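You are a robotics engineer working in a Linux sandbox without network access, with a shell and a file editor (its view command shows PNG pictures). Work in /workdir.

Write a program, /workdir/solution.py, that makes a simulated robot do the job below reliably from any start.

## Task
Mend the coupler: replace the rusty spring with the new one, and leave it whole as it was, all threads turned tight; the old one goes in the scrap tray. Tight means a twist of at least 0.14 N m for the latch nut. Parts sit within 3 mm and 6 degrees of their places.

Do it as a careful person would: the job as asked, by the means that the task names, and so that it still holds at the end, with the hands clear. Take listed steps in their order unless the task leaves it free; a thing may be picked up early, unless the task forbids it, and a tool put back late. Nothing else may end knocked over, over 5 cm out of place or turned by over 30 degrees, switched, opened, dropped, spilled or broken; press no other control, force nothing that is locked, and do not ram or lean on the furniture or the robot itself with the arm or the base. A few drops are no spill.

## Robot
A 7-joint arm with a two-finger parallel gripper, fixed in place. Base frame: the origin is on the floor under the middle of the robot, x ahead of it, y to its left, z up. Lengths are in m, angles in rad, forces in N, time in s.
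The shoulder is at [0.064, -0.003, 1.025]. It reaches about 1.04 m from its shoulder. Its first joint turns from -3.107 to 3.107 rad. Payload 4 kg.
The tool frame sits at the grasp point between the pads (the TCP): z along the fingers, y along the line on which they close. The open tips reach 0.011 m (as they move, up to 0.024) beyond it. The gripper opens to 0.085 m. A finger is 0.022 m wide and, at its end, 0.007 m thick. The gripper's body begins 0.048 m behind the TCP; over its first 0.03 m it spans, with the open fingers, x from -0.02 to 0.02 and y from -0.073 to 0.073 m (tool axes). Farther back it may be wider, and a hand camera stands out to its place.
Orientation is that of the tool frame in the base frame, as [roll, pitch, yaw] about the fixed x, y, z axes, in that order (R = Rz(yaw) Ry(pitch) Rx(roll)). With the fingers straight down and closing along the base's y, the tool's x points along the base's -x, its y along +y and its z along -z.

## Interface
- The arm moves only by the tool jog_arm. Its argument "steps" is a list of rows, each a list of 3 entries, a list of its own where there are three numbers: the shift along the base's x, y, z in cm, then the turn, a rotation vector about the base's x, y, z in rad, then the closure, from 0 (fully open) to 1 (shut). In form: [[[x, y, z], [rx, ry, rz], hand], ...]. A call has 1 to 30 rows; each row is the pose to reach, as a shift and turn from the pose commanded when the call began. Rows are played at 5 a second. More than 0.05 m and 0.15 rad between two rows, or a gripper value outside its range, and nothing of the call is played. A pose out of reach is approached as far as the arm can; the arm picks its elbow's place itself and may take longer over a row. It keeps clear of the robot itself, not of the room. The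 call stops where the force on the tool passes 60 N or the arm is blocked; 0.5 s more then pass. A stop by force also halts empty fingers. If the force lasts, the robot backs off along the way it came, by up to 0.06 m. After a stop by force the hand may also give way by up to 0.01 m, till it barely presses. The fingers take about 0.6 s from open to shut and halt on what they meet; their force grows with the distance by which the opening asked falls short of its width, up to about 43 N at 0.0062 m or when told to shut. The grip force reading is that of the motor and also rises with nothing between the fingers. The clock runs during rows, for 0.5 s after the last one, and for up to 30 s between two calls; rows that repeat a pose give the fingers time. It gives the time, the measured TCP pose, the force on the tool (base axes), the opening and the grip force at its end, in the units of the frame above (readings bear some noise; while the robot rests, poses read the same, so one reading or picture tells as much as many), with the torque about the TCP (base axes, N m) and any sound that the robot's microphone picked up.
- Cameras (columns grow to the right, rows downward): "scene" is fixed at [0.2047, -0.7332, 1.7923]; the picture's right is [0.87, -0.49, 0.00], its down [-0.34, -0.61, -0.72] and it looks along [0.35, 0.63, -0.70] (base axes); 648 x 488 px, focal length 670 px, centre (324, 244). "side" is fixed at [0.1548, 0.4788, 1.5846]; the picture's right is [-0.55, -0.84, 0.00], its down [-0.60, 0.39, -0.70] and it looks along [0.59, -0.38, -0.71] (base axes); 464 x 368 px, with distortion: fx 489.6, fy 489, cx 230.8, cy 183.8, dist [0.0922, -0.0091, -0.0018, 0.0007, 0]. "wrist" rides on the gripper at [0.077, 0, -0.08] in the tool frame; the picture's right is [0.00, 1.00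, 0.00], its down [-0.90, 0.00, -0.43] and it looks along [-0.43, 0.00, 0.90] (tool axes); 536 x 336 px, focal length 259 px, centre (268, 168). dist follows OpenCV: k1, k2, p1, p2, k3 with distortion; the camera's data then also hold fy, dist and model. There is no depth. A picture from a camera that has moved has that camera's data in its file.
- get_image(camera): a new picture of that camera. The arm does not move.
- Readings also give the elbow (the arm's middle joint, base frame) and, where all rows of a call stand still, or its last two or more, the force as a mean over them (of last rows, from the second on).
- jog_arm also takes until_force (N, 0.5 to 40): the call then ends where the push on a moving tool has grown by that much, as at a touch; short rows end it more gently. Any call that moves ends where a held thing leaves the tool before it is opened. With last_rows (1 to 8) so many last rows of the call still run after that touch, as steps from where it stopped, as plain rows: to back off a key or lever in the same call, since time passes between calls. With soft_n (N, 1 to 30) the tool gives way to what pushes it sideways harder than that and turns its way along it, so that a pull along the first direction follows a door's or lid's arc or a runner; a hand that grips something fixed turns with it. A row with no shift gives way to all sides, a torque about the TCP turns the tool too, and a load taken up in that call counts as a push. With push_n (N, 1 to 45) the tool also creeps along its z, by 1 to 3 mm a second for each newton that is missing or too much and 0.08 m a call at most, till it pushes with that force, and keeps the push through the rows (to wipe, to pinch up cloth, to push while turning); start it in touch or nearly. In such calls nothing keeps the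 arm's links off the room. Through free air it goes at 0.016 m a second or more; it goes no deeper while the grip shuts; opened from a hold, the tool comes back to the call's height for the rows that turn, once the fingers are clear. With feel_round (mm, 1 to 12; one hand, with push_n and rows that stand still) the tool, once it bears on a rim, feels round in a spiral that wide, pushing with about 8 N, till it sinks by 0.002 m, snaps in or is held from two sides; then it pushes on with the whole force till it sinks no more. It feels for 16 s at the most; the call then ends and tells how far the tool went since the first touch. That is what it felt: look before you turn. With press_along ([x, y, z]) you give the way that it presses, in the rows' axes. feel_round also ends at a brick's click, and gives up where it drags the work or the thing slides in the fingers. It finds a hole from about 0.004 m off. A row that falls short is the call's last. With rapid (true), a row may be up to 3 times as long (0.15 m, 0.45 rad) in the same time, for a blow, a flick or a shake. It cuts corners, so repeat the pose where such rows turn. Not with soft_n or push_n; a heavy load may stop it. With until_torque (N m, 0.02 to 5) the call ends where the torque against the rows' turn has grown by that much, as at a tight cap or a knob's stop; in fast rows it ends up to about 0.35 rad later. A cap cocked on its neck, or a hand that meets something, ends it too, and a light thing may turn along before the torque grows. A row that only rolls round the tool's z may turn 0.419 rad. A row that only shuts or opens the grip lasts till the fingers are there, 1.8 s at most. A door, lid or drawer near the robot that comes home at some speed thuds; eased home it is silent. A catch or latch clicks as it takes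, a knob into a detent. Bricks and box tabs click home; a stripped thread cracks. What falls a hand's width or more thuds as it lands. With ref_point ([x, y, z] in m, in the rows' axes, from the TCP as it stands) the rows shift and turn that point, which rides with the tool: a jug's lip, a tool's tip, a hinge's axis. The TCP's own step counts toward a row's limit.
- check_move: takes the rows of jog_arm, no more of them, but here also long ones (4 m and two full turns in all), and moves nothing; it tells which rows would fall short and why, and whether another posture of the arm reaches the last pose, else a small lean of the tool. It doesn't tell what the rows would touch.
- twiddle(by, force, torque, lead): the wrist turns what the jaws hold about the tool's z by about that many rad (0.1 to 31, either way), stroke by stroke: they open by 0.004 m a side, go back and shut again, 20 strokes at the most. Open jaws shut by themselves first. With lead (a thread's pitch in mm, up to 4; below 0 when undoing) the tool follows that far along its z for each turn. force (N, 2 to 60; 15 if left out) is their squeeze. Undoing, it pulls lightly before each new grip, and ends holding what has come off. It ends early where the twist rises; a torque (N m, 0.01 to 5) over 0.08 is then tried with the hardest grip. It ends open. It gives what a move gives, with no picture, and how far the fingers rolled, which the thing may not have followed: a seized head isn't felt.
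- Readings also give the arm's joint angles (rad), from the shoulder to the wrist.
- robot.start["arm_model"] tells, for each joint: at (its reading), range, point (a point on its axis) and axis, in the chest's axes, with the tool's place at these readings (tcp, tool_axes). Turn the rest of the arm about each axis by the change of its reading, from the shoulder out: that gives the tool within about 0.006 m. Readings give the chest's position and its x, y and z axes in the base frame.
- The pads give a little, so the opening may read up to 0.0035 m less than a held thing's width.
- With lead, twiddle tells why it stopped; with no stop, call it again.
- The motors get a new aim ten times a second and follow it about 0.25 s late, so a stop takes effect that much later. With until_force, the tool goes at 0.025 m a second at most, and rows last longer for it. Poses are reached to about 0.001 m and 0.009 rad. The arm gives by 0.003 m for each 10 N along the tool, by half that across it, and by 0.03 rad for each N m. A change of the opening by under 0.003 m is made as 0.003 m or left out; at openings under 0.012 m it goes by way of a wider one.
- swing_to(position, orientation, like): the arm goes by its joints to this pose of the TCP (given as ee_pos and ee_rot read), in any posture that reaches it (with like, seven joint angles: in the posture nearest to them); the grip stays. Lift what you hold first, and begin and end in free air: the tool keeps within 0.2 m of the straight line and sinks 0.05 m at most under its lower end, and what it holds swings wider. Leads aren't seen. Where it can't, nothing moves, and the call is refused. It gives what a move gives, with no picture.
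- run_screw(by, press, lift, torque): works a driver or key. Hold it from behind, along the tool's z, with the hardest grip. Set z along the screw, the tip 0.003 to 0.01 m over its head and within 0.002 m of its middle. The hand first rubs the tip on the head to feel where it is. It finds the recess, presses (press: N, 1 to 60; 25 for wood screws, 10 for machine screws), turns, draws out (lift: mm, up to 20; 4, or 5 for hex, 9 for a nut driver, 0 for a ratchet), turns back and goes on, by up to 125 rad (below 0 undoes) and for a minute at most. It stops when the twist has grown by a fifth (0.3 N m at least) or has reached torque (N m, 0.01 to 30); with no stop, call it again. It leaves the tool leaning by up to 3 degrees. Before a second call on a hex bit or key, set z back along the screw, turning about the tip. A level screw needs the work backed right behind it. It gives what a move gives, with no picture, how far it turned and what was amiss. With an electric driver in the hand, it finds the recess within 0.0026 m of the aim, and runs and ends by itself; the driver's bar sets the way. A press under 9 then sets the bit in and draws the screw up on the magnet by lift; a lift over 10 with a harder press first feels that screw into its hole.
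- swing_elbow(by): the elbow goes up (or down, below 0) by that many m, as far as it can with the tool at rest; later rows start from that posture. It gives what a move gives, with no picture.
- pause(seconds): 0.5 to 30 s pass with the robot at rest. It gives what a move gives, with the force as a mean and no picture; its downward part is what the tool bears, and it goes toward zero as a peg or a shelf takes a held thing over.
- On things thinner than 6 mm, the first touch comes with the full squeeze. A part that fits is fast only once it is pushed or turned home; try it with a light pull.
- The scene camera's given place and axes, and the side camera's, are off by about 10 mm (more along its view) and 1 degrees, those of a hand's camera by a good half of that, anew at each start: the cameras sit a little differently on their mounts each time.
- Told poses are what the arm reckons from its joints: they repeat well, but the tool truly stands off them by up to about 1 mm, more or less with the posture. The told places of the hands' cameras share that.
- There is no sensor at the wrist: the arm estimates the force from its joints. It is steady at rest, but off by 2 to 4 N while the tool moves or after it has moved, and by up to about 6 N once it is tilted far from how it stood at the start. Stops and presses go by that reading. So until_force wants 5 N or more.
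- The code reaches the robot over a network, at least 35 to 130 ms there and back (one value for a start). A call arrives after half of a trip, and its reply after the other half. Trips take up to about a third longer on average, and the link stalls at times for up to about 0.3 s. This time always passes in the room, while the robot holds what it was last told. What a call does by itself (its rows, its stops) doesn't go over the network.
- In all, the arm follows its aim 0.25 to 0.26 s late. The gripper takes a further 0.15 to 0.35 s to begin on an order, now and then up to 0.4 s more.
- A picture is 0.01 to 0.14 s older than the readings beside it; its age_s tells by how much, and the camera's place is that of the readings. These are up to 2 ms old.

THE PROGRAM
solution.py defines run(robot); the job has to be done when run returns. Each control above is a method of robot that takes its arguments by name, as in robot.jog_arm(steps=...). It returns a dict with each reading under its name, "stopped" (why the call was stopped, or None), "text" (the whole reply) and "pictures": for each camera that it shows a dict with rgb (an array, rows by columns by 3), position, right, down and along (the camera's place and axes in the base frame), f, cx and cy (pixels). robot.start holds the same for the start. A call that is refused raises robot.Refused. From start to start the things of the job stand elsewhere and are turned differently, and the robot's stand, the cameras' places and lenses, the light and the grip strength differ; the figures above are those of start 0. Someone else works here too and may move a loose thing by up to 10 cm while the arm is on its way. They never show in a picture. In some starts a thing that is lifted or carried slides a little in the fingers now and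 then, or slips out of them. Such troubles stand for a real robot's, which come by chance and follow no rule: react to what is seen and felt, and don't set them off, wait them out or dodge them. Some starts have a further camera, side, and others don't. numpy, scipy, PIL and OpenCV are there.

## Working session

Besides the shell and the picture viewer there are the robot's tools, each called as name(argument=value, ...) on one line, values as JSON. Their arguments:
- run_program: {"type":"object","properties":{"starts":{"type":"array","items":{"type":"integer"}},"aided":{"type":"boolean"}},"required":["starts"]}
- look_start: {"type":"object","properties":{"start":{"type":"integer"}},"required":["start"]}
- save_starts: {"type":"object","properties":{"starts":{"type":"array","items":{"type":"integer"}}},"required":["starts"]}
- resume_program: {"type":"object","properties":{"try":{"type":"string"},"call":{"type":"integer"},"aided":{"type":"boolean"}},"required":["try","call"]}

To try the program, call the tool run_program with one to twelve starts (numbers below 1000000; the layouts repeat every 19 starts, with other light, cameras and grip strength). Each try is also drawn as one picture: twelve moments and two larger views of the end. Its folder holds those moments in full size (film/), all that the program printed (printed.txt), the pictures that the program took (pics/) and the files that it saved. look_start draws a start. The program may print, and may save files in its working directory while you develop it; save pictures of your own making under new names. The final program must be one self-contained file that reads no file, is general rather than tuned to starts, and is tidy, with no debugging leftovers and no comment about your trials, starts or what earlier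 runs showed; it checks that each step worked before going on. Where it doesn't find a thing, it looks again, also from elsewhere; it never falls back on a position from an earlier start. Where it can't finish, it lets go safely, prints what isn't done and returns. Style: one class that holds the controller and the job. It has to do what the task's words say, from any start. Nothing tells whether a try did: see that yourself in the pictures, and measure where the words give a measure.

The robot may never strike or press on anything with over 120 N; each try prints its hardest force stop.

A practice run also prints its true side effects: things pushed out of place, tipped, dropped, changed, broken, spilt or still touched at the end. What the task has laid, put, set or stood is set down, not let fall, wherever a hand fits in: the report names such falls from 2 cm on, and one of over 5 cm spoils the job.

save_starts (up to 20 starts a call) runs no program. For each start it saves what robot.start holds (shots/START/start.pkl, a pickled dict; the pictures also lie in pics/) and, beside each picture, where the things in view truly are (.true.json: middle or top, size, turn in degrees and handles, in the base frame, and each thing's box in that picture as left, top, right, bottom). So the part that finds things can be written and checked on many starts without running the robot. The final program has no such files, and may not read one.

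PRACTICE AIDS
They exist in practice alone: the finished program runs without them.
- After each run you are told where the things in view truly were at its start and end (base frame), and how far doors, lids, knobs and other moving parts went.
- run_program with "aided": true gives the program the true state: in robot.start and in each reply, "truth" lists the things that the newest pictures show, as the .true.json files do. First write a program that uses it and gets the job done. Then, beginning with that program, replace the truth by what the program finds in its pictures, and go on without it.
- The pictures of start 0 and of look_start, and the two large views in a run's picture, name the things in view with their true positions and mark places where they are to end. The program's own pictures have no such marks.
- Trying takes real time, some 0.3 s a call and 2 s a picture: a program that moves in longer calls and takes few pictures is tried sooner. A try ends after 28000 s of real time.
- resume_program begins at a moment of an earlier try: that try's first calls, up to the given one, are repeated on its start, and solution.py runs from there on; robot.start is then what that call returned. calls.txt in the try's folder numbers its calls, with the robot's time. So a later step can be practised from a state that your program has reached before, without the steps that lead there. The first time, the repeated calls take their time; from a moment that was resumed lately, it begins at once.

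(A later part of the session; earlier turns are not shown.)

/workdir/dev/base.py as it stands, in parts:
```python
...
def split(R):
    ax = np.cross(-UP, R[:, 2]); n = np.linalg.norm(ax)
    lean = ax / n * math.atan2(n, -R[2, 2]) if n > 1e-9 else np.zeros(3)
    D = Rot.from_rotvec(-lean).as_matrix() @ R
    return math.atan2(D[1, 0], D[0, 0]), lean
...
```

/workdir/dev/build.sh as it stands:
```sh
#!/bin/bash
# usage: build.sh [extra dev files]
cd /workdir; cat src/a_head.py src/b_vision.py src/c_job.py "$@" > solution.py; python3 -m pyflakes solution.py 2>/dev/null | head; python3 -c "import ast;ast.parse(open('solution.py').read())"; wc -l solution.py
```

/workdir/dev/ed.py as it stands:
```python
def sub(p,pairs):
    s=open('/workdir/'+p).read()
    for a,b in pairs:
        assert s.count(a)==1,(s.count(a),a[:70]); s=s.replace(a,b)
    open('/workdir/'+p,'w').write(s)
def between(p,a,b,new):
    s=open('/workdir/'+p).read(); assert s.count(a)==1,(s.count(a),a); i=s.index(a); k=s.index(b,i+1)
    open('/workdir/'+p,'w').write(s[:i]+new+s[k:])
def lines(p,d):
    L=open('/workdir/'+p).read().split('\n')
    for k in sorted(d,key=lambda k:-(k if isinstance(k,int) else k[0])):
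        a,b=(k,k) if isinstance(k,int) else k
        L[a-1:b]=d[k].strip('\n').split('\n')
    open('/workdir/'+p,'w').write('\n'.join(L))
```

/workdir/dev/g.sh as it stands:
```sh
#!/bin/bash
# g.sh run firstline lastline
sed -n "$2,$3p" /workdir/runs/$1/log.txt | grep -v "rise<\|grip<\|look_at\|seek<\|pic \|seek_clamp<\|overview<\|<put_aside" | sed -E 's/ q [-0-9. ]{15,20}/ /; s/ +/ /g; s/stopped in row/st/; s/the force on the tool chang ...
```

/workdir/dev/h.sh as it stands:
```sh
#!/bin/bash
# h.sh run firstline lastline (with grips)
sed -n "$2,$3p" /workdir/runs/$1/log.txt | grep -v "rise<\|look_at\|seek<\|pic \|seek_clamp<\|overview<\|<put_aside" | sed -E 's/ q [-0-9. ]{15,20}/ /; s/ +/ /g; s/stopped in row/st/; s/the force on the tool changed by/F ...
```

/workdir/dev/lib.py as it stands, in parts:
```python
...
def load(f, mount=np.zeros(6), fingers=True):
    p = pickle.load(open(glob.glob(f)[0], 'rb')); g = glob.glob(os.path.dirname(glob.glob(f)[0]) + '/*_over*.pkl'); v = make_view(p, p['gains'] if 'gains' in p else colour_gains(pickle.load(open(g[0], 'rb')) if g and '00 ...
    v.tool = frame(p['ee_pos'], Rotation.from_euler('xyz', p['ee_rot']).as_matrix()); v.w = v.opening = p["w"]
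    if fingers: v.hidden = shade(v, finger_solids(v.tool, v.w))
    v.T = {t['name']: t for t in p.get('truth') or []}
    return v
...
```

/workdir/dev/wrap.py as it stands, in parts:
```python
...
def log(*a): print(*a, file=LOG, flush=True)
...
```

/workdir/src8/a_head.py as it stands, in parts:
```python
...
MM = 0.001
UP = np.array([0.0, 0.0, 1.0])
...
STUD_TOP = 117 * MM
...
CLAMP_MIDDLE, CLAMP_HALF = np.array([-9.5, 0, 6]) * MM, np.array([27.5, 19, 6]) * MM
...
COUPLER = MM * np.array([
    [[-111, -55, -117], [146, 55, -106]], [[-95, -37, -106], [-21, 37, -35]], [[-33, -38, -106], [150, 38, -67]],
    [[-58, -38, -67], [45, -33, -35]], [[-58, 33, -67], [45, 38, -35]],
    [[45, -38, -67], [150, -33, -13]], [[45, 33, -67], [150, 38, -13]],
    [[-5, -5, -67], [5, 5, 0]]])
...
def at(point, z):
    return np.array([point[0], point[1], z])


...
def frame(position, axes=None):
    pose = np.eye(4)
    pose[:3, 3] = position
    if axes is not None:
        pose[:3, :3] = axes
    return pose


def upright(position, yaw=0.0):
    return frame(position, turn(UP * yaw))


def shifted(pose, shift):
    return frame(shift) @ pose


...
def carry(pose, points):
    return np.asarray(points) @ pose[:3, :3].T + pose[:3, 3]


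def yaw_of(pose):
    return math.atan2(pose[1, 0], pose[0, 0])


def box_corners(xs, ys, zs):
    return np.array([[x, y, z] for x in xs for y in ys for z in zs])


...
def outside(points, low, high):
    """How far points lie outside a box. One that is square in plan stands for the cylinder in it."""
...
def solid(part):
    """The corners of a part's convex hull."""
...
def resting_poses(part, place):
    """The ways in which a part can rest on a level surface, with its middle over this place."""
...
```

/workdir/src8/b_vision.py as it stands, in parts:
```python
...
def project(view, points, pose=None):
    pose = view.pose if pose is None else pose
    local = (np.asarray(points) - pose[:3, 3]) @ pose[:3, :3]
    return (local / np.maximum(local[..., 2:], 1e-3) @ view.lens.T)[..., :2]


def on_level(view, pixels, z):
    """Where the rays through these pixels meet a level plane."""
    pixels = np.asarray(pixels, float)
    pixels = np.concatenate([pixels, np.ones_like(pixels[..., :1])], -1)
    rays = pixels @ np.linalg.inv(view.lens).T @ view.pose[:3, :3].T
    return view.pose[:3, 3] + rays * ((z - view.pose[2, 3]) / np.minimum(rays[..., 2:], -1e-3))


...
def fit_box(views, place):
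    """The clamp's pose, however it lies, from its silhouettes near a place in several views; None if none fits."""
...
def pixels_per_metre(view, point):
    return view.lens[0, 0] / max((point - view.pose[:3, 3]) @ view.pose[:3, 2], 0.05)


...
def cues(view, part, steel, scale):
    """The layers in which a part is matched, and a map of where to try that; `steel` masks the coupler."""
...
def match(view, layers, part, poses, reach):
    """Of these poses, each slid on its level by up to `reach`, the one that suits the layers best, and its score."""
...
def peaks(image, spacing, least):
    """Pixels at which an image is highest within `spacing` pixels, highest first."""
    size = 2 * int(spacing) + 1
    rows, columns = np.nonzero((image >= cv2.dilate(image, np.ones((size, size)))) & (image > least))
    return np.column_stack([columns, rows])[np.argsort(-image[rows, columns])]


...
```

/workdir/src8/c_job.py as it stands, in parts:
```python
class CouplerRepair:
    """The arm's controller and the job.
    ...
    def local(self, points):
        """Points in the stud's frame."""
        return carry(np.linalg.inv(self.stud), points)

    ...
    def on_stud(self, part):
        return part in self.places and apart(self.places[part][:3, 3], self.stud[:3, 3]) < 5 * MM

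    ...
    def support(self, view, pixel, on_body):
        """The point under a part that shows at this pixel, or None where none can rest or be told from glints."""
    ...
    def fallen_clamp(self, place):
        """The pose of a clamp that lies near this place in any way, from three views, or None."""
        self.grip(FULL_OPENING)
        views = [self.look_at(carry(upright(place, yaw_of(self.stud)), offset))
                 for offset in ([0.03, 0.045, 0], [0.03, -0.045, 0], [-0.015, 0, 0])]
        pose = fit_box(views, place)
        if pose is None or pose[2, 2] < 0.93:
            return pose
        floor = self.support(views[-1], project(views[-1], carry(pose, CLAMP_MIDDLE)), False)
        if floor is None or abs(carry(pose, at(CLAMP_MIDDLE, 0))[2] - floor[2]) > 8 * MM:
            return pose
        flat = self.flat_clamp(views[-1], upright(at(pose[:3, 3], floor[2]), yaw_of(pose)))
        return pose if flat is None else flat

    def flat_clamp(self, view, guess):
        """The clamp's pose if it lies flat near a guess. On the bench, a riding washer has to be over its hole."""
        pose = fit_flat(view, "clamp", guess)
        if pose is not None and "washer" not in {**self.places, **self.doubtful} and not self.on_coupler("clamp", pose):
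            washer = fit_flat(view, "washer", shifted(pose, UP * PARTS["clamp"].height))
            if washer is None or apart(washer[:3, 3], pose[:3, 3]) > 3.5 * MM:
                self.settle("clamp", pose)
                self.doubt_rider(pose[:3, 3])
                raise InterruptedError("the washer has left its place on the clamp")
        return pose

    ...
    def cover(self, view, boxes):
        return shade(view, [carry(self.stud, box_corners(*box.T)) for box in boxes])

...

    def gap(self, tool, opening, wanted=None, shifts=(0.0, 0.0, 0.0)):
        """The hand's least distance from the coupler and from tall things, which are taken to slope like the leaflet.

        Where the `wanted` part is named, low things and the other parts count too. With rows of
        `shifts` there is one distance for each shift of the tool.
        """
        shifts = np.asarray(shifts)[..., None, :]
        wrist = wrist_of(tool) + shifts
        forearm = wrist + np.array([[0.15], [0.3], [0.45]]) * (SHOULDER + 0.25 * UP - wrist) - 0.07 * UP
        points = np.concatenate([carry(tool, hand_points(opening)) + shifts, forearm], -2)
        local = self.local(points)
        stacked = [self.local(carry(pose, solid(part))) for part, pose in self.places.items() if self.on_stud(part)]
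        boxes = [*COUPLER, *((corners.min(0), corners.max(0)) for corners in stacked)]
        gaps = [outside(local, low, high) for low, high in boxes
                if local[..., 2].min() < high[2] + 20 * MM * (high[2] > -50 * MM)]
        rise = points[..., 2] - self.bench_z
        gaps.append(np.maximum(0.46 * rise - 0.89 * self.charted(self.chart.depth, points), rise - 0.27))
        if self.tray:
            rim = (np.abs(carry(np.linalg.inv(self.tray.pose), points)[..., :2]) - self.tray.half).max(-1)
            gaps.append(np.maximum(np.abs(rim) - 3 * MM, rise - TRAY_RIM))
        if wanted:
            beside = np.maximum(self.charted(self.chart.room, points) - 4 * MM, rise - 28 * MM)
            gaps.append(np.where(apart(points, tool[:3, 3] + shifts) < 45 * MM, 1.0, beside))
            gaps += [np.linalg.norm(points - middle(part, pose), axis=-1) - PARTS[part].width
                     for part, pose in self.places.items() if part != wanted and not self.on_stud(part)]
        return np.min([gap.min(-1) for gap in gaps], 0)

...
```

```bash
cd /workdir; dev/build.sh; for r in 26 32; do grep -n "INJECT\|FAILED\|!!" runs/035_start$r/log.txt; done; W=150 dev/g.sh 035_start26 56 230
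```

```text
1946 solution.py
56:!! INJECT clamp [-6.3 11.5 40.6]
60:!! the clamp slipped out of the fingers
214:!! the fingers met something on the way to the washer
237:!! the fingers met something on the way to the washer
260:!! the fingers met something on the way to the washer
327:FAILED the washer was not found
328:!! the washer was not found
336:!! INJECT clamp [-0.  -0.1 34.6]
339:!! the clamp slipped out of the fingers
371:!! INJECT clamp [-32.3  57.7  40.3]
374:!! the clamp slipped out of the fingers
411:!! the fingers missed the clamp
450:!! the fingers missed the clamp
489:!! the fingers missed the clamp
668:FAILED the clamp was not found
669:!! the clamp was not found
675:FAILED the washer was not found
682:FAILED the clamp was not found
56:!! INJECT clamp [-51.7  90.2  41.3]
60:!! the clamp slipped out of the fingers
297:FAILED the washer was not found
298:!! the washer was not found
332:!! INJECT clamp [-34.3  56.2  41.2]
336:!! the clamp slipped out of the fingers
403:!! INJECT clamp [-19.4  33.9  40.4]
407:!! the clamp slipped out of the fingers
474:!! INJECT clamp [-25.8  45.2  40.2]
477:!! the clamp slipped out of the fingers
539:!! INJECT clamp [-23.5 -37.3  42.7]
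542:!! the clamp slipped out of the fingers
605:FAILED the washer was not found
!! INJECT clamp [-6.3 11.5 40.6]
 moved latch washer [0.496, -0.495, 0.887] -> [0.298, -0.549, 0.749] -149.0 149
!! the clamp slipped out of the fingers
 295.9 fallen_clamp<seek_clamp [ 464.2 -453.1 896.6] az 43 lean 0 F [-1.9, 0.7, -0.4] w 85.1/0.0N 
 297.6 fallen_clamp<seek_clamp [ 525.8 -518.8 896.6] az 43 lean 1 F [-1.4, 0.4, -0.8] w 85.1/0.0N 
 298.9 fallen_clamp<seek_clamp [ 461.1 -517.4 897.5] az 43 lean 0 F [-0.5, 1.1, -1.2] w 85.1/0.0N 
 clamp err [ 0.8 -0.4 4.5] tilt 87/90 yaw -153/27
 settle clamp [ -6.2 11.7 -44.1] yaw 164.3
 sight washer 0.60 [-190.4 96.8 -115.5] up1 true (([-181.9, 96.2, -108.2]), 149)
 sight washer 0.53 [-194.6 97.8 -115.5] up1 true (([-181.9, 96.2, -108.2]), 149)
 settle washer [-182.6 95.7 -113. ] yaw 47.1
 334.0 fallen_clamp<seek_clamp [ 456.7 -453.3 897.5] az 43 lean 0 F [-0.6, 0.0, 0.8] w 85.1/0.0N 
 335.6 fallen_clamp<seek_clamp [ 518.5 -518.8 896.8] az 43 lean 0 F [-0.8, -0.3, 0.0] w 85.1/0.2N 
 337.0 fallen_clamp<seek_clamp [ 454.4 -517. 897.4] az 43 lean 0 F [-0.6, 0.3, -1.5] w 85.1/0.2N 
 clamp err [ 0.8 -0.6 5.1] tilt 88/90 yaw -153/27
 settle clamp [ -6.3 11.6 -43.3] yaw 164.4
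 plan az 74 tilt -0.00 side -0 room 9.1
 344.5 take<gather [ 511.8 -469.7 895.1] az 117 lean 17 F [-0.9, 1.6, -1.8] w 85.1/0.0N 
 close clamp [ 0.8 -0.6 5.1]
 plan az 74 tilt -0.00 side -0 room 9.1
 348.0 pick<take [ 511.6 -469.9 895.5] az 117 lean 17 F [-0.7, 1.3, -1.9] w 75.1/0.1N 
 351.2 pick<take [ 495.8 -478.6 836.1] az 117 lean 17 F [-0.8, 1.1, -1.1] w 75.1/0.1N 
 377.8 feel_down<set_down [ 446.1 -391.5 774.4] az -137 lean 57 F [-0.4, 1.7, -1.2] w 56.2/24.6N st 6: F IN [ 0.6 3.7 31.4] 32
 moved ball clamp [0.424, -0.407, 0.758] -> [0.427, -0.405, 0.746] 120.0 0
 clamp err [ 0.5 -0.7 0.2] tilt 0/0 yaw 120/120
 settle clamp [ 12.7 122.1 -117. ] yaw 76.6
T 387.8
== fit_clamp
 clamp err [ 0.4 -1.3 0.2] tilt 0/0 yaw 120/120
 settle clamp [ 12.2 121.7 -117. ] yaw 76.9
 plan az 77 tilt 0.20 side 0 room 13.5
 394.7 take<fetch [ 424.1 -401. 789.6] az 120 lean 11 F [-0.8, 1.1, -0.1] w 59.6/0.0N 
 close clamp [ 1.6 -1.3 0.2]
 plan az 77 tilt 0.20 side 0 room 13.0
 395.9 pick<take [ 425.2 -401.6 789.8] az 120 lean 11 F [-1.0, 1.7, 0.0] w 48.8/0.1N 
 397.6 pick<take [ 425.9 -401.4 766.2] az 120 lean 11 F [-0.8, 1.4, -0.2] w 48.8/0.0N 
 415.9 feel_down<set_down [ 381.4 -460.8 766.8] az -24 lean 12 F [-1.4, 0.9, -0.9] w 38.1/27.2N st 8: F IN [-9.2 -0.7 19.3] 0
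 clamp err [ 0.9 -2.7 0.2] tilt 0/0 yaw -24/-24
 settle clamp [ -60.3 98.3 -117. ] yaw -67.0
 plan az -67 tilt 0.00 side 0 room 14.0
 moved ball clamp [0.376, -0.458, 0.746] -> [0.331, -0.515, 0.746] -23.0 0
 426.4 take<fetch [ 385.1 -464.8 790.2] az -24 lean 0 F [-0.6, 0.4, 1.0] w 58.8/0.1N 
 close clamp False
 clamp err [-0.8 -2.8 0.2] tilt 0/0 yaw -23/-23
 settle clamp [-133.2 88.4 -117. ] yaw -66.2
 plan az -66 tilt 0.00 side 0 room 14.0
 433.8 take<fetch [ 338.6 -521.6 789.7] az -23 lean 0 F [-1.6, 1.5, 0.3] w 58.8/0.1N 
 close clamp [-1. -0.4 0.2]
 plan az -65 tilt 0.00 side 0 room 14.0
 435.6 pick<take [ 339. -519.6 790.3] az -23 lean 0 F [-1.7, 0.9, 0.0] w 48.8/0.0N 
 437.4 pick<take [ 339. -519. 764.7] az -22 lean 0 F [-0.1, -0.6, -0.3] w 48.8/0.1N 
 442.9 put_on_stud<put_on_stud [ 497.1 -494.7 899. ] az 43 lean 0 F [-1.2, 0.4, -2.0] w 38.1/26.6N IN [-8. -0.3 19. ] 0
 443.7 put_on_stud<put_on_stud [ 496.2 -495.4 894.7] az 43 lean 0 F [-1.6, 0.4, -1.1] w 38.1/27.2N IN [-7.6 -0.9 18.7] 0
 447.4 feel_down<put_on_stud [ 495.9 -495.8 865.8] az 43 lean 0 F [-1.9, -0.4, -1.0] w 38.1/26.9N IN [-7.8 -0.2 18.8] 0
 449.4 feel_down<put_on_stud [ 495.7 -495.7 848.8] az 43 lean 0 F [-2.9, -0.4, 0.4] w 38.1/26.7N st 7: F IN [-7.8 -1.4 18.8] 0
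 settle clamp [ 0. 0. -32.] yaw 0.1
 sight washer 0.77 [-182.9 94.7 -111.5] up1 true (([-181.9, 96.2, -108.2]), 149)
 settle washer [-182.9 94.7 -113. ] yaw 47.1
 plan az 0 tilt 0.00 side 0 room 23.8
 459.5 take<fetch [ 298.2 -550.6 785.3] az 43 lean 0 F [-0.3, -0.4, -1.8] w 44.8/0.0N 
 close washer [-1.4 -2.6 -3.3]
 plan az 0 tilt 0.00 side 0 room 23.3
 461.6 pick<take [ 296.5 -552.2 785.3] az 43 lean 0 F [0.1, -0.1, -1.9] w 34.8/0.0N 
 463.2 pick<take [ 297.4 -552.3 775. ] az 43 lean 0 F [-1.0, -0.6, 1.2] w 34.8/0.3N st 4: F
 464.4 pick<take [ 296.9 -552.3 773.6] az 43 lean 0 F [-0.1, -0.3, 7.0] w 35.2/1.1N 
!! the fingers met something on the way to the washer
 sight washer 0.73 [-181.3 95.4 -111.5] up1 true (([-180.5, 96.2, -109.2]), 151)
 settle washer [-181.3 95.4 -113. ] yaw 47.1
 sight washer 0.75 [-181.5 95. -111.5] up1 true (([-180.5, 96.2, -109.2]), 151)
 settle washer [-181.5 95. -113. ] yaw 47.1
 plan az 30 tilt 0.00 side 0 room 22.4
 479.0 take<fetch [ 298.6 -549.1 785. ] az 73 lean 0 F [-0.6, 0.0, -0.1] w 44.8/0.2N 
```

```bash
cd /workdir && W=150 dev/h.sh 035_start26 371 452; echo; W=150 dev/g.sh 035_start32 56 130
```

```text
!! INJECT clamp [-32.3 57.7 40.3]
 618.7 put_on_stud<put_on_stud [ 458.7 -482.9 897.9] az 20 lean 0 w 39.6/0.1N heard: thud IN [-36.6 -34.4 146. ] 12
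 620.1 put_on_stud<put_on_stud [ 458.7 -482.8 897.9] az 20 lean 0 w 0.0/22.0N IN [-36.6 -34.3 146. ] 12
!! the clamp slipped out of the fingers
 621.3 grip<let_go [ 458.7 -482.8 897.9] az 20 lean 0 w 11.8/0.0N 
 627.6 grip<fallen_clamp [ 444.1 -496.7 897.8] az 43 lean 0 w 85.1/0.0N 
 629.0 fallen_clamp<seek_clamp [ 398.7 -422.7 897.1] az 43 lean 0 w 85.1/0.1N 
 630.6 fallen_clamp<seek_clamp [ 460.3 -488.7 897. ] az 43 lean 0 w 85.1/0.1N 
 631.9 fallen_clamp<seek_clamp [ 396.7 -486.5 897.8] az 43 lean 0 w 85.1/0.1N 
 clamp err [ 2.5 -0.8 6.2] tilt 16/12 yaw 12/12
 settle clamp [ -30.3 72.5 -102.3] yaw -31.0
 635.4 fallen_clamp<seek_clamp [ 395.5 -422.2 897.6] az 43 lean 0 w 85.1/0.1N 
 637.0 fallen_clamp<seek_clamp [ 456.4 -487.7 897.1] az 43 lean 0 w 85.1/0.0N 
 638.3 fallen_clamp<seek_clamp [ 393.1 -485.4 897.5] az 43 lean 0 w 85.1/0.1N 
 clamp err [ 2.7 -0.9 6.8] tilt 17/12 yaw 12/12
 settle clamp [ -30.2 72.2 -101.5] yaw -31.1
 plan az 59 tilt -0.00 side -8 room 8.1
 642.8 grip<take [ 393.5 -485.5 897.3] az 43 lean 0 w 76.2/0.1N 
 645.7 take<gather [ 374.1 -464.5 895. ] az 102 lean 16 w 76.2/0.0N 
 close clamp [ 2.7 -0.9 6.8]
 plan az 59 tilt -0.00 side -8 room 8.1
 648.9 pick<take [ 374.5 -465.6 895. ] az 102 lean 16 w 66.2/0.1N 
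 653.9 pick<take [ 404.2 -458.9 790.7] az 102 lean 16 w 66.2/0.1N 
 655.1 pick<take [ 408.3 -457.9 776.7] az 102 lean 16 w 66.2/0.1N 
 moved ball clamp [0.412, -0.464, 0.752] -> [0.437, -0.46, 0.754] 13.0 16
 657.4 grip<take_hold [ 406.8 -459.6 781. ] az 102 lean 16 w 0.0/22.3N st 1: the held thing left the tool; th
 658.8 grip<take_hold [ 406.7 -459.7 781. ] az 102 lean 16 w 65.5/0.0N 
!! the fingers missed the clamp
 660.0 grip<let_go [ 406.7 -459.7 781.1] az 102 lean 16 w 77.7/0.0N 
 669.8 grip<fallen_clamp [ 408.4 -476.2 897.4] az 43 lean 0 w 85.1/0.1N 
 671.0 fallen_clamp<seek_clamp [ 417.2 -418.5 897.1] az 43 lean 0 w 85.1/0.0N 
 672.5 fallen_clamp<seek_clamp [ 478.9 -483.6 897.1] az 43 lean 0 w 85.1/0.0N 
 674.0 fallen_clamp<seek_clamp [ 414.5 -481.9 897.2] az 43 lean 0 w 85.1/0.0N 
 clamp err [ 2.2 -0.8 7.1] tilt 28/16 yaw 15/13
 settle clamp [-10.1 57.5 -98.6] yaw -27.9
 677.5 fallen_clamp<seek_clamp [ 421.1 -419.7 897. ] az 43 lean 0 w 85.1/0.0N 
 679.1 fallen_clamp<seek_clamp [ 482.3 -485.5 896.6] az 43 lean 0 w 85.1/0.0N 
 680.6 fallen_clamp<seek_clamp [ 418.2 -484.2 897.6] az 43 lean 0 w 85.1/0.0N 
 clamp err [ 2. -0.7 6.6] tilt 28/16 yaw 15/13
 settle clamp [-10. 57.7 -99. ] yaw -27.7
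 plan az -120 tilt 0.29 side 8 room 7.3
 684.6 grip<take [ 418.2 -483.3 897.2] az 43 lean 0 w 76.2/0.0N 
 689.2 take<gather [ 393.8 -459.1 895.3] az -78 lean 24 w 76.2/0.1N 
 close clamp [ 2. -0.7 6.6]
 plan az -120 tilt 0.29 side 8 room 7.3
 692.5 pick<take [ 393.7 -459.2 895.3] az -78 lean 24 w 66.2/0.1N 
 697.6 pick<take [ 425. -450.7 794.5] az -77 lean 24 w 66.2/0.1N 
 699.0 pick<take [ 431.4 -449.6 775.8] az -77 lean 24 w 66.2/0.0N 
 moved ball clamp [0.437, -0.46, 0.754] -> [0.46, -0.455, 0.758] 12.0 21
 701.0 grip<take_hold [ 428.9 -451.1 781.1] az -78 lean 25 w 0.0/21.7N 
 moved ball clamp [0.46, -0.455, 0.758] -> [0.452, -0.453, 0.755] 13.0 18
 703.3 grip<take_hold [ 428.7 -450.6 781.1] az -78 lean 25 w 67.0/0.1N 
!! the fingers missed the clamp
 704.5 grip<let_go [ 428.7 -450.6 781.2] az -78 lean 25 w 79.5/0.0N 

!! INJECT clamp [-51.7 90.2 41.3]
 moved latch washer [0.638, 0.235, 0.888] -> [0.599, 0.213, 0.752] 30.0 0
!! the clamp slipped out of the fingers
 309.7 fallen_clamp<seek_clamp [495.2 206.9 896.4] az 91 lean 0 F [-0.2, -0.9, -1.4] w 85.1/0.1N 
 311.1 fallen_clamp<seek_clamp [584.8 208.1 895.4] az 91 lean 0 F [-1.3, 0.1, 0.3] w 85.1/0.2N 
 312.4 fallen_clamp<seek_clamp [540.9 162.2 896.4] az 91 lean 0 F [0.9, 1.2, -1.3] w 85.1/0.0N 
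 clamp err [ 0.3 -0.6 -1.2] tilt 0/0 yaw 11/11
 settle clamp [ -39.4 89.7 -117. ] yaw -79.8
 sight washer 0.33 [-175.6 -110. -111.5] up1 true (([ -20.6, 39.9, -103.8]), 0)
 sight washer 0.34 [ -8. 24.1 -65.5] up1 true (([ -20.6, 39.9, -103.8]), 0)
```

```bash
cd /workdir && cat dev/t41.py; sed -n 66,135p runs/035_start32/log.txt | grep "pic\|sight" | cut -c1-170 | head -60
```

```text
exec(open('/workdir/dev/lib.py').read())
import sys
r=sys.argv[1]; name=sys.argv[2]; ims=[]
for n in sys.argv[3:]:
    v=load('runs/%s/%03d*'%(r,int(n))); t=v.T.get(name)
    ims.append(draw(v,pts=[project(v,t['centre'])] if t else [],half=None,s=1.1,c=(0,0)))
mont(ims,cols=2)
      pic 006_seek_clamp
      pic 007_fallen_clamp
      pic 008_fallen_clamp
      pic 009_fallen_clamp
      pic 010_seek
      sight washer 0.33 [-175.6 -110.  -111.5] up1 0.28 [-382.8  236.5 -115.5] up1 0.22 [  6.1 -17.2 -65.5] up1 true (array([ -20.6,   39.9, -103.8]), 0)
      pic 011_seek
      sight washer 0.34 [ -8.   24.1 -65.5] up1 0.28 [-175.  -108.1 -111.5] up1 0.28 [-152.7   86.1 -115.5] up1 true (array([ -20.6,   39.9, -103.8]), 0)
      pic 012_seek
      sight washer 0.25 [-242.9  -74.7 -111.5] up1 0.24 [-149.8   85.7 -111.5] up1 0.24 [-347.4   19.3 -115.5] up1 true (array([ -20.6,   39.9, -103.8]), 0)
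      pic 013_seek
      sight washer 0.30 [-174.9 -109.  -111.5] up1 0.28 [ -98.2  -39.6 -104.5] up1 0.25 [-146.4   85.6 -111.5] up1 true (array([ -20.6,   39.9, -103.8]), 0)
      pic 014_seek
      sight washer 0.35 [-179.3 -115.7 -115.5] up1 0.25 [  47.9   48.3 -104.5] up1 0.22 [-237.8   28.1 -111.5] up1 true (array([ -20.6,   39.9, -103.8]), 0)
      pic 015_seek
      sight washer 0.37 [-69.5  -9.1 -55. ] up1 0.36 [-37.9   9.1 -55. ] up1 0.29 [-154.8   83.  -115.5] up1 true (array([ -20.6,   39.9, -103.8]), 0)
      pic 016_seek
      sight washer 0.33 [136.  -13.8 -65.5] up1 0.32 [ -8.   25.2 -65.5] up1 0.27 [ 226.3  -42.  -111.5] up1 true (array([ -20.6,   39.9, -103.8]), 0)
      pic 017_seek
      sight washer 0.29 [  47.1  -39.2 -104.5] up1 0.28 [ -93.4  -38.6 -104.5] up1 0.27 [ 132.4  -40.  -104.5] up1 true (array([ -20.6,   39.9, -103.8]), 0)
      pic 018_seek
      sight washer 0.26 [-173.2 -106.7 -111.5] up1 0.25 [-309.4  -82.  -111.5] up1 0.25 [-17.3  29.2 -65.5] up1 true (array([ -20.6,   39.9, -103.8]), 0)
      pic 019_overview
      sight washer 0.38 [ 372.4   67.1 -111.5] up1 0.38 [ 372.3   67.1 -111.5] up1 0.29 [ 134.1   50.8 -104.5] up1 true (array([ -20.6,   39.9, -103.8]), 0)
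      pic 020_overview
      sight washer 0.24 [ 239.8   44.2 -111.5] up1 0.23 [ 222.6  -41.6 -111.5] up1 0.18 [ 204.    48.1 -115.5] up1 true (array([ -20.6,   39.9, -103.8]), 0)
      pic 021_overview
      sight washer 0.38 [ 361.7   69.2 -111.5] up1 0.33 [ 259.1   90.4 -111.5] up1 0.30 [ 332.2  -63.7 -111.5] up1 true (array([ -20.6,   39.9, -103.8]), 0)
      pic 022_seek
      sight washer 0.32 [-176.3 -110.1 -111.5] up1 0.21 [-292.1  104.1 -111.5] up1 0.20 [-383.8   14.5 -115.5] up1 true (array([ -20.6,   39.9, -103.8]), 0)
      pic 023_seek
      sight washer 0.29 [-176.2 -108.7 -111.5] up1 0.25 [-152.2   86.  -115.5] up1 0.25 [-34.8  21.5 -65.5] up1 true (array([ -20.6,   39.9, -103.8]), 0)
      pic 024_seek
      sight washer 0.26 [-147.7   85.6 -111.5] up1 0.24 [-244.4  -74.7 -111.5] up1 0.24 [-308.2  -81.4 -111.5] up1 true (array([ -20.6,   39.9, -103.8]), 0)
      pic 025_seek
      sight washer 0.31 [-174.8 -108.4 -111.5] up1 0.28 [ -98.7  -39.1 -104.5] up1 0.26 [-240.3  -72.  -111.5] up1 true (array([ -20.6,   39.9, -103.8]), 0)
      pic 026_seek
      sight washer 0.49 [ -21.8   40.1 -104.5] up1 0.35 [-178.3 -113.3 -115.5] up1 0.23 [-21.4 -41.8 -65.5] up1 true (array([ -20.6,   39.9, -103.8]), 0)
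      pic 027_seek
      sight washer 0.38 [-38.7   8.3 -55. ] up1 0.29 [ -9.1  11.8 -65.5] up1 0.29 [-154.3   83.3 -115.5] up1 true (array([ -20.6,   39.9, -103.8]), 0)
      pic 028_seek
      sight washer 0.34 [ -7.8  24.7 -65.5] up1 0.30 [136.6 -14.1 -65.5] up1 0.25 [ 226.3  -41.5 -111.5] up1 true (array([ -20.6,   39.9, -103.8]), 0)
      pic 029_seek
```

```bash
cd /workdir && python3 dev/t41.py 035_start32 "latch washer" 10 14 26 11
```

```text
(no output)
```

View /workdir/v/a.png

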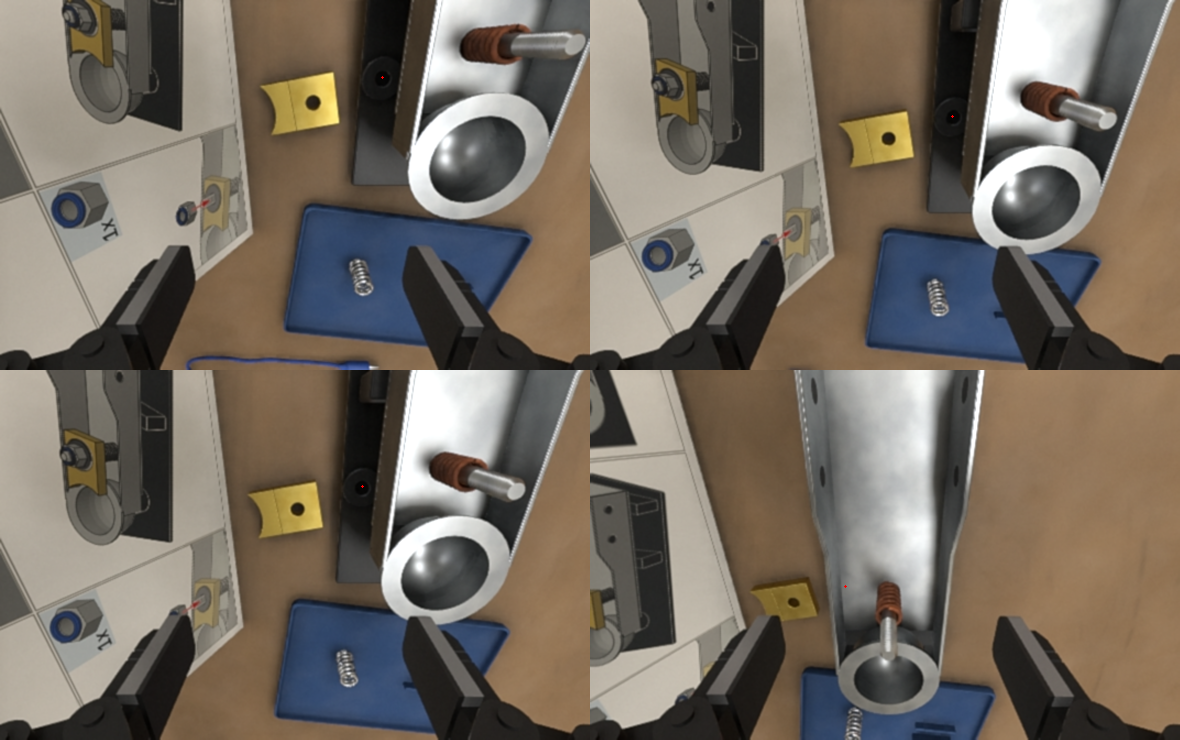

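```bash
cd /workdir && cat > dev/t45.py <<'EOF'
exec(open('/workdir/dev/lib.py').read()); exec(open('/workdir/src/c_job.py').read())
for n in (10,14,22,26,7,8,9):
    v=load('runs/035_start32/%03d*'%n); t=v.T.get('latch washer'); c=np.array([0.599,0.213,0.752])
    j=CouplerRepair.__new__(CouplerRepair); j.stud=v.raw['stud']
    layers,likely=cues(v,'washer',j.cover(v,COUPLER),pixels_per_metre(v,c)); p,s=match(v,layers,'washer',resting_poses('washer',c-UP*.0015),8*MM)
    px=project(v,c).round().astype(int); scale = pixels_per_metre(v, on_level(v, v.lens[:2, 2], .76))
    P=peaks(likely,6*MM*scale,0.05); d=np.linalg.norm(P-px,axis=1); k=np.argmin(d)
    print(n,'%.2f'%s,j.local(p[:3,3])*1000,'nearest peak rank',k,'dist px %.0f'%d[k],'val %.2f'%likely[P[k][1],P[k][0]],'body',j.cover(v,COUPLER[1:])[P[k][1],P[k][0]], v.rgb[px[1]-8,px[0]], v.rgb[px[1]-30,px[0]])
EOF
python3 dev/t45.py; grep -h "clamp err" runs/03[2-5]*/log.txt | grep -v "tilt 0/0" | sed -E 's/ +/ /g' | awk '!s[$NF$(NF-2)]++' | cut -c11-70 | pr -3 -t -w 170
```

```text
10 0.55 [ -21.34   40.58 -105.3 ] nearest peak rank 40 dist px 12 val 0.31 body 0 [20.07 20.22 19.34] [16.63 16.34 15.17]
14 0.49 [ -21.44   39.78 -105.3 ] nearest peak rank 30 dist px 9 val 0.35 body 0 [21.72 21.48 19.92] [16.67 16.49 15.36]
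22 0.59 [ -21.35   39.77 -105.3 ] nearest peak rank 35 dist px 10 val 0.36 body 0 [22.01 21.71 21.01] [16.76 16.7  15.64]
26 0.47 [ -21.44   40.64 -105.3 ] nearest peak rank 29 dist px 7 val 0.37 body 0 [20.47 20.73 19.13] [15.86 15.43 13.82]
7 0.57 [ -21.53   39.68 -105.3 ] nearest peak rank 31 dist px 10 val 0.37 body 1 [17.35 17.43 16.53] [14.2  14.76 12.5 ]
8 0.32 [ -22.47   42.52 -105.3 ] nearest peak rank 31 dist px 9 val 0.34 body 0 [25.59 25.65 24.06] [18.85 18.49 16.95]
9 0.56 [ -21.38   39.77 -105.3 ] nearest peak rank 39 dist px 14 val 0.32 body 0 [21.98 21.53 19.94] [16.49 16.21 14.44]
 [1.8 1.5 6.1] tilt 14/175 yaw 60/59			  [-0.9 -1. -3.4] tilt 0/180 yaw 94/93			   [ 0.2 -0.6 -1. ] tilt 0/180 yaw 130/131
 [1.8 1.3 5.8] tilt 11/175 yaw 59/59			  [ 0.3 3.5 11.9] tilt 18/180 yaw 93/93			   [ 0.2 -1.2 -1. ] tilt 0/180 yaw 127/127
 [-0.7 -1.5 -2.4] tilt 0/174 yaw 21/20			  [ 0.5 -0.1 -0.4] tilt 0/180 yaw -39/-39		   [-0.1 -1. -1. ] tilt 0/180 yaw -1/-1
 [-0.3 0.4 7.8] tilt 89/90 yaw -91/89			  [ 0.8 -0.1 -0.4] tilt 0/180 yaw 96/95			   [-0.3 1. 0.9] tilt 4/180 yaw 127/127
 [ 0.7 -0.7 3.3] tilt 90/90 yaw 89/89			  [ 0.1 -0.8 -2.4] tilt 0/4 yaw 122/122			   [-0.2 1.1 1.6] tilt 4/180 yaw 126/127
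 [ 0.3 -2. 1.2] tilt 88/87 yaw -48/121			  [-0.4 -1. -2.4] tilt 0/4 yaw 121/120			   [-0.5 -1.1 -1. ] tilt 0/180 yaw -136/-136
 [ 0.8 -0.5 2.1] tilt 90/90 yaw 159/21			  [1. 0.3 3. ] tilt 11/12 yaw -7/-7			   [-0.5 -1. -1. ] tilt 0/180 yaw -137/-136
 [ 0.7 -0.4 2.5] tilt 90/90 yaw 111/21			  [1.5 0.7 3.5] tilt 9/12 yaw -7/-7			   [-127.8 -45.1 -134. ] tilt 0/179 yaw 91/89
 [1. 0. 1.7] tilt 90/90 yaw 124/22			  [-0.6 -0.9 -2.4] tilt 0/4 yaw -44/-43			   [-127.7 -45.1 -134. ] tilt 0/179 yaw 90/89
 [ 0.9 -0.4 1.7] tilt 90/90 yaw 129/22			  [-0.4 -0.2 -2.4] tilt 0/3 yaw -21/-20			   [-0. -0.8 -1. ] tilt 0/180 yaw -179/-179
 [ 0.7 -0.1 2.1] tilt 90/90 yaw 123/119			  [-0.8 0.1 -0.4] tilt 0/180 yaw 27/27			   [ 0.8 -0.4 4.5] tilt 87/90 yaw -153/27
 [0.5 0. 2.4] tilt 90/90 yaw 115/119			  [-0.3 -0.1 -0.4] tilt 0/180 yaw -134/-134		   [ 0.8 -0.6 5.1] tilt 88/90 yaw -153/27
 [ 0.6 -0.6 1.9] tilt 90/90 yaw 114/-158		  [0.7 1.8 5.1] tilt 12/5 yaw 61/60			   [ 2.5 -0.8 6.2] tilt 16/12 yaw 12/12
 [ 0.7 -0.5 2.4] tilt 90/90 yaw 128/-158		  [-1.1 -1.1 -3.4] tilt 0/5 yaw 60/60			   [ 2.7 -0.9 6.8] tilt 17/12 yaw 12/12
 [ 0.9 -0.9 2.5] tilt 90/90 yaw 149/22			  [0.4 0.6 3.5] tilt 8/0 yaw 40/39			   [ 2.2 -0.8 7.1] tilt 28/16 yaw 15/13
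 [ 1. -0.7 2. ] tilt 90/90 yaw 133/22			  [0.3 0.6 3.6] tilt 8/0 yaw 39/39			   [2.2 0.1 9. ] tilt 31/18 yaw 16/13
 [ 0.5 -1.1 1.6] tilt 90/90 yaw 138/22			  [-0.7 -0.6 -2.4] tilt 0/177 yaw 55/55			   [2. 0. 9.] tilt 32/18 yaw 16/13
 [ 0.9 -0.3 2.2] tilt 90/90 yaw 134/-163		  [-0.6 -1. -1.4] tilt 0/178 yaw -135/-135		   [-2.6 0. 0.8] tilt 86/90 yaw -16/-119
 [ 0.8 -0.2 2. ] tilt 90/90 yaw 173/-163		  [-0.1 -2.7 -4.1] tilt 0/174 yaw 108/109		   [-2.1 -0.4 1. ] tilt 88/90 yaw 5/-119
 [0.4 0.1 2.3] tilt 90/90 yaw 118/142			  [ 0.9 -1.4 -1.1] tilt 0/180 yaw 24/24			   [-0.3 -0.4 -0.1] tilt 76/74 yaw -9/168
 [ 0.9 -0.1 2. ] tilt 90/90 yaw 103/142			  [ 1.3 -2. -1.8] tilt 0/5 yaw -25/-25			   [-0.5 -0.2 -0. ] tilt 76/74 yaw -8/168
 [ 0.3 -0.1 1.8] tilt 90/90 yaw 114/21			  [ 3.1 -0.1 7.9] tilt 9/3 yaw 5/4			   [-0.3 -0.6 -0.4] tilt 76/73 yaw -5/169
 [ 0.4 -0.5 2.1] tilt 90/90 yaw 136/21			  [-0.2 -1.6 -1.8] tilt 0/3 yaw 4/4			   [-0.2 -0.3 -0.7] tilt 75/72 yaw -5/171
 [ 0.9 -0.2 1.9] tilt 90/90 yaw 107/-158		  [-0.2 0.8 5.5] tilt 86/90 yaw -141/39			   [-0.2 -0.5 -0.9] tilt 74/72 yaw -5/171
 [ 1. -0.2 1.3] tilt 90/90 yaw 129/-158			  [-0.4 0.6 6.2] tilt 85/90 yaw -141/39			   [-0.2 -0.4 -0.4] tilt 75/72 yaw -3/171
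 [ 0.7 -0.3 1.6] tilt 90/90 yaw 110/81			  [ 0. -0.1 5.4] tilt 89/90 yaw -141/39			   [-2.1 0.4 -1.6] tilt 44/42 yaw 172/171
 [ 0.5 -0.3 2.2] tilt 90/90 yaw 114/81			  [ 0.3 0.7 -2.4] tilt 0/175 yaw 89/89			   [-0.6 -1.4 -1.2] tilt 0/180 yaw 100/100
 [ 0.3 -0.3 2.5] tilt 90/90 yaw 35/-161			  [-0.1 -0.4 -2.4] tilt 0/174 yaw 89/89			   [-0.5 -1. -1.2] tilt 0/180 yaw 91/91
 [ 0.1 -0.1 2.6] tilt 90/90 yaw 137/-161		  [ 0.7 -0.8 -0.4] tilt 0/180 yaw 28/28			   [0.4 0.7 2.2] tilt 8/176 yaw 72/72
 [ 0.9 -0.8 1.2] tilt 90/90 yaw 93/-158			  [ 0.3 -0.8 -0.4] tilt 0/180 yaw -153/-153		   [0.5 0.8 2.1] tilt 9/176 yaw 73/72
 [ 0.7 -0.8 1.3] tilt 90/90 yaw 123/-158		  [-2.3 -1. -1.7] tilt 0/180 yaw 28/29			   [-0.2 -1.9 -1.2] tilt 0/180 yaw -135/-134
 [ 0.8 -0.9 1.5] tilt 90/90 yaw 119/-163		  [-0.8 0.1 -0.4] tilt 64/64 yaw 53/53			   [ 177.1 22.5 -135.2] tilt 0/176 yaw 148/-2
 [ 0.7 -1. 1.2] tilt 90/90 yaw 130/-163			  [-0.6 -0.2 -0.8] tilt 63/64 yaw 53/53			   [-0.4 -1.2 -1.2] tilt 0/180 yaw -89/-89
 [ 1.1 -0.7 2. ] tilt 90/90 yaw 142/-14			  [-1.2 0.4 -3.7] tilt 0/5 yaw 62/63			   [ 1. -0.4 -0.6] tilt 0/180 yaw 95/95
 [ 0.9 -0.6 2.6] tilt 90/90 yaw 108/-14			  [-1.8 -0.5 -3.7] tilt 0/3 yaw 64/65			   [ 0.7 -0.2 -0.6] tilt 0/180 yaw -56/-56
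 [1.3 0.9 2. ] tilt 25/21 yaw 31/31			  [ 0.1 -0.7 1.3] tilt 89/90 yaw -1/-1			   [0.9 1.8 4.5] tilt 13/11 yaw 115/115
 [-1.1 -0. 3.1] tilt 24/17 yaw -104/-104		  [-0.5 -1.2 0.1] tilt 90/90 yaw -1/-1			   [1. 2.3 5.8] tilt 14/11 yaw 115/115
 [-0.6 1.7 -2.4] tilt 0/4 yaw -149/-148			  [-0. -0.2 -3.7] tilt 0/176 yaw -4/-4			   [0.5 0.1 0.5] tilt 63/119 yaw -10/168
 [-2.1 -0.5 2.7] tilt 11/169 yaw -139/-140		  [-0.2 -1.1 -4.7] tilt 0/175 yaw -3/-4			   [0.5 0. 0.4] tilt 64/119 yaw -10/168
 [-1.7 -0.2 1.6] tilt 10/169 yaw -139/-140		  [ 0.2 -1. -3.7] tilt 0/175 yaw -4/-4			   [ 0.5 -1.2 -0.6] tilt 0/180 yaw -102/-102
 [-0.5 0.3 -0.4] tilt 0/180 yaw -103/-104		  [-1.4 -0.6 -1.7] tilt 0/180 yaw 50/51			   [0. 1.2 1.9] tilt 6/180 yaw 82/81
 [ -94.8 32.1 -132.4] tilt 0/180 yaw -97/-103		  [ 0.9 -1.5 -1. ] tilt 0/180 yaw -1/-2			   [-0.1 1.4 3.2] tilt 8/180 yaw 82/81
 [ 0.5 0.9 -0.4] tilt 0/180 yaw -14/-14			  [ 0.7 -1.1 -1. ] tilt 0/180 yaw 131/131		   [ 0.4 -0.1 -0.6] tilt 0/180 yaw -11/-12
```

```bash
cd /workdir && python3 - <<'EOF'
exec(open('/workdir/dev/ed.py').read())
sub('src/c_job.py', [
('''        stacked = [self.local(carry(pose, solid(part))) for part, pose in self.places.items() if self.on_stud(part)]
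        boxes = [*COUPLER, *((corners.min(0), corners.max(0)) for corners in stacked)]
        gaps = [outside(local, low, high) for low, high in boxes
''','''        gaps = [outside(local, low, high) for low, high in self.boxes()
'''),
('''    def gap(self, tool, opening, wanted''','''    def boxes(self):
        """The boxes round the coupler and round the parts on its stud, in the stud's frame."""
        stacked = [self.local(carry(pose, solid(part))) for part, pose in self.places.items() if self.on_stud(part)]
        return [*COUPLER, *((corners.min(0), corners.max(0)) for corners in stacked)]

    def gap(self, tool, opening, wanted'''),
('''        pose = fit_box(views, place)
        if pose is None or pose[2, 2] < 0.93:
            return pose
        floor = self.support(views[-1], project(views[-1], carry(pose, CLAMP_MIDDLE)), False)
        if floor is None or abs(carry(pose, at(CLAMP_MIDDLE, 0))[2] - floor[2]) > 8 * MM:
            return pose
        flat = self.flat_clamp(views[-1], upright(at(pose[:3, 3], floor[2]), yaw_of(pose)))
        return pose if flat is None else flat
''','''        pose = fit_box(views, place)
        if pose is None:
            return None
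        floor = self.support(views[-1], project(views[-1], carry(pose, CLAMP_MIDDLE)), False)
        if floor is not None and pose[2, 2] > 0.93 and abs(carry(pose, at(CLAMP_MIDDLE, 0))[2] - floor[2]) < 8 * MM:
            flat = self.flat_clamp(views[-1], upright(at(pose[:3, 3], floor[2]), yaw_of(pose)))
            if flat is not None:
                return flat
        return self.lowered_clamp(pose)

    def lowered_clamp(self, pose):
        """The clamp's pose, let down till it bears. Its sides mirror what is round them, so it is seen too high."""
        points = self.local(carry(pose, CLAMP_MIDDLE + CLAMP_HALF * box_corners(*[np.linspace(-1, 1, 13)] * 3)))
        drop = points[:, 2].min() + STUD_TOP
        for low, high in self.boxes():
            over = np.all((points[:, :2] > low[:2] + MM) & (points[:, :2] < high[:2] - MM), 1)
            drop = np.min(points[over & (points[:, 2] > high[2] - 3 * MM), 2] - high[2], initial=drop)
        return shifted(pose, -UP * np.clip(drop, 0, 7 * MM))
'''),
])
EOF
cat > dev/t46.py <<'EOF'
exec(open('/workdir/dev/lib.py').read()); exec(open('/workdir/src/c_job.py').read())
import re
seen=set()
for r in sorted(glob.glob('runs/03[2-5]*')):
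    L=open(r+'/log.txt').read().split('\n'); st=pickle.load(open(r+'/state.pk','rb'))
    for i,l in enumerate(L):
        m=re.search(r'clamp err \[(.*)\] tilt (\d+)/(\d+) yaw (\S+)/(\S+)',l)
        if not m or m[2]=='0' or (r,m[3],m[5]) in seen: continue
        seen.add((r,m[3],m[5]))
        pics=[x.split()[1] for x in L[max(i-12,0):i] if x.strip().startswith('pic')][-3:]
        V=[load(r+'/'+p+'.pkl') for p in pics]; T=[v.T['ball clamp'] for v in V if 'ball clamp' in v.T]
        if not T: continue
        c=np.array(T[-1]['centre']); pose=fit_box(V,at(c,.78))
        if pose is None: continue
        j=CouplerRepair.__new__(CouplerRepair); j.stud=V[0].raw['stud']; j.places={'old spring':shifted(j.stud,UP*-.067)}
        q=j.lowered_clamp(pose)
        print(r[5:],'tilt',m[2],m[3],'at',np.round(j.local(c)*1000),'z err %.1f -> %.1f'%tuple((carry(p,CLAMP_MIDDLE)-c)[2]*1000 for p in (pose,q)),flush=True)
EOF
timeout 550 python3 dev/t46.py
```

```text
032_start25 tilt 14 175 at [ -36. -120. -108.] z err 6.1 -> 3.3
032_start28 tilt 89 90 at [ -5.  19. -47.] z err 7.8 -> 7.8
032_start28 tilt 88 87 at [ 29.   9. -38.] z err 1.2 -> -0.9
032_start28 tilt 90 90 at [127. 127. -90.] z err 2.1 -> 0.1
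032_start28 tilt 90 90 at [206. 211. -90.] z err 1.7 -> 0.1
032_start28 tilt 90 90 at [206. 211. -90.] z err 2.1 -> 0.4
032_start28 tilt 90 90 at [106. 122. -90.] z err 1.9 -> 0.1
032_start28 tilt 90 90 at [121. 129. -90.] z err 2.2 -> 0.2
032_start28 tilt 90 90 at [132. 124. -90.] z err 2.3 -> 0.1
032_start28 tilt 90 90 at [205. 207. -90.] z err 1.6 -> 0.3
032_start28 tilt 90 90 at [107. 126. -90.] z err 2.5 -> 0.0
032_start28 tilt 90 90 at [199. 201. -90.] z err 2.0 -> 0.3
032_start31 tilt 25 21 at [-11.  -1.  -4.] z err 2.0 -> 2.0
033_start19 tilt 24 17 at [ -16.  -74. -106.] z err 3.1 -> 1.9
033_start19 tilt 11 169 at [  -3.  -82. -105.] z err 2.7 -> -0.9
033_start27 tilt 18 180 at [ 56. -14. -58.] z err 11.9 -> 5.8
033_start29 tilt 11 12 at [  25.  -87. -105.] z err 3.0 -> -0.9
033_start29 tilt 12 5 at [  27. -141. -108.] z err 5.1 -> 3.5
033_start29 tilt 8 0 at [-43.  21. -29.] z err 3.5 -> 3.4
034_start26 tilt 9 3 at [ -48.   91. -109.] z err 7.9 -> 3.2
034_start26 tilt 86 90 at [  6.  27. -48.] z err 5.5 -> 5.5
034_start30 tilt 64 64 at [ 26.  13. -45.] z err -0.4 -> -1.9
034_start30 tilt 89 90 at [ 24.  -2. -46.] z err 1.3 -> -0.9
034_start32 tilt 4 180 at [-14.  30. -28.] z err 0.9 -> 0.9
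035_start26 tilt 87 90 at [  4.  16. -48.] z err 4.5 -> 4.5
035_start26 tilt 16 12 at [ -41.   81. -105.] z err 6.2 -> 2.7
035_start26 tilt 28 16 at [ -19.   67. -103.] z err 7.1 -> 6.7
035_start26 tilt 31 18 at [  -4.   62. -102.] z err 9.0 -> 7.0
035_start30 tilt 86 90 at [ 62. -12. -38.] z err 0.8 -> -0.7
035_start30 tilt 76 74 at [ 60. -26. -37.] z err -0.1 -> -0.1
035_start30 tilt 76 73 at [ 60. -26. -37.] z err -0.4 -> -0.4
035_start30 tilt 75 72 at [ 60. -26. -37.] z err -0.7 -> -0.7
035_start30 tilt 44 42 at [ 67. -11. -42.] z err -1.6 -> -1.6
035_start32 tilt 8 176 at [-22.  32. -27.] z err 2.2 -> 1.2
035_start36 tilt 13 11 at [ -27.  -83. -104.] z err 4.5 -> 0.5
035_start36 tilt 63 119 at [  3. -26. -39.] z err 0.5 -> 0.5
035_start36 tilt 6 180 at [-31. -33. -28.] z err 2.4 -> 1.8
```

```bash
cd /workdir && dev/build.sh && python3 dev/lint.py && cp solution.py dev/final_036.py && rm -rf src8 && cp -r src src8
```

```text
1959 solution.py
lint done 120
```

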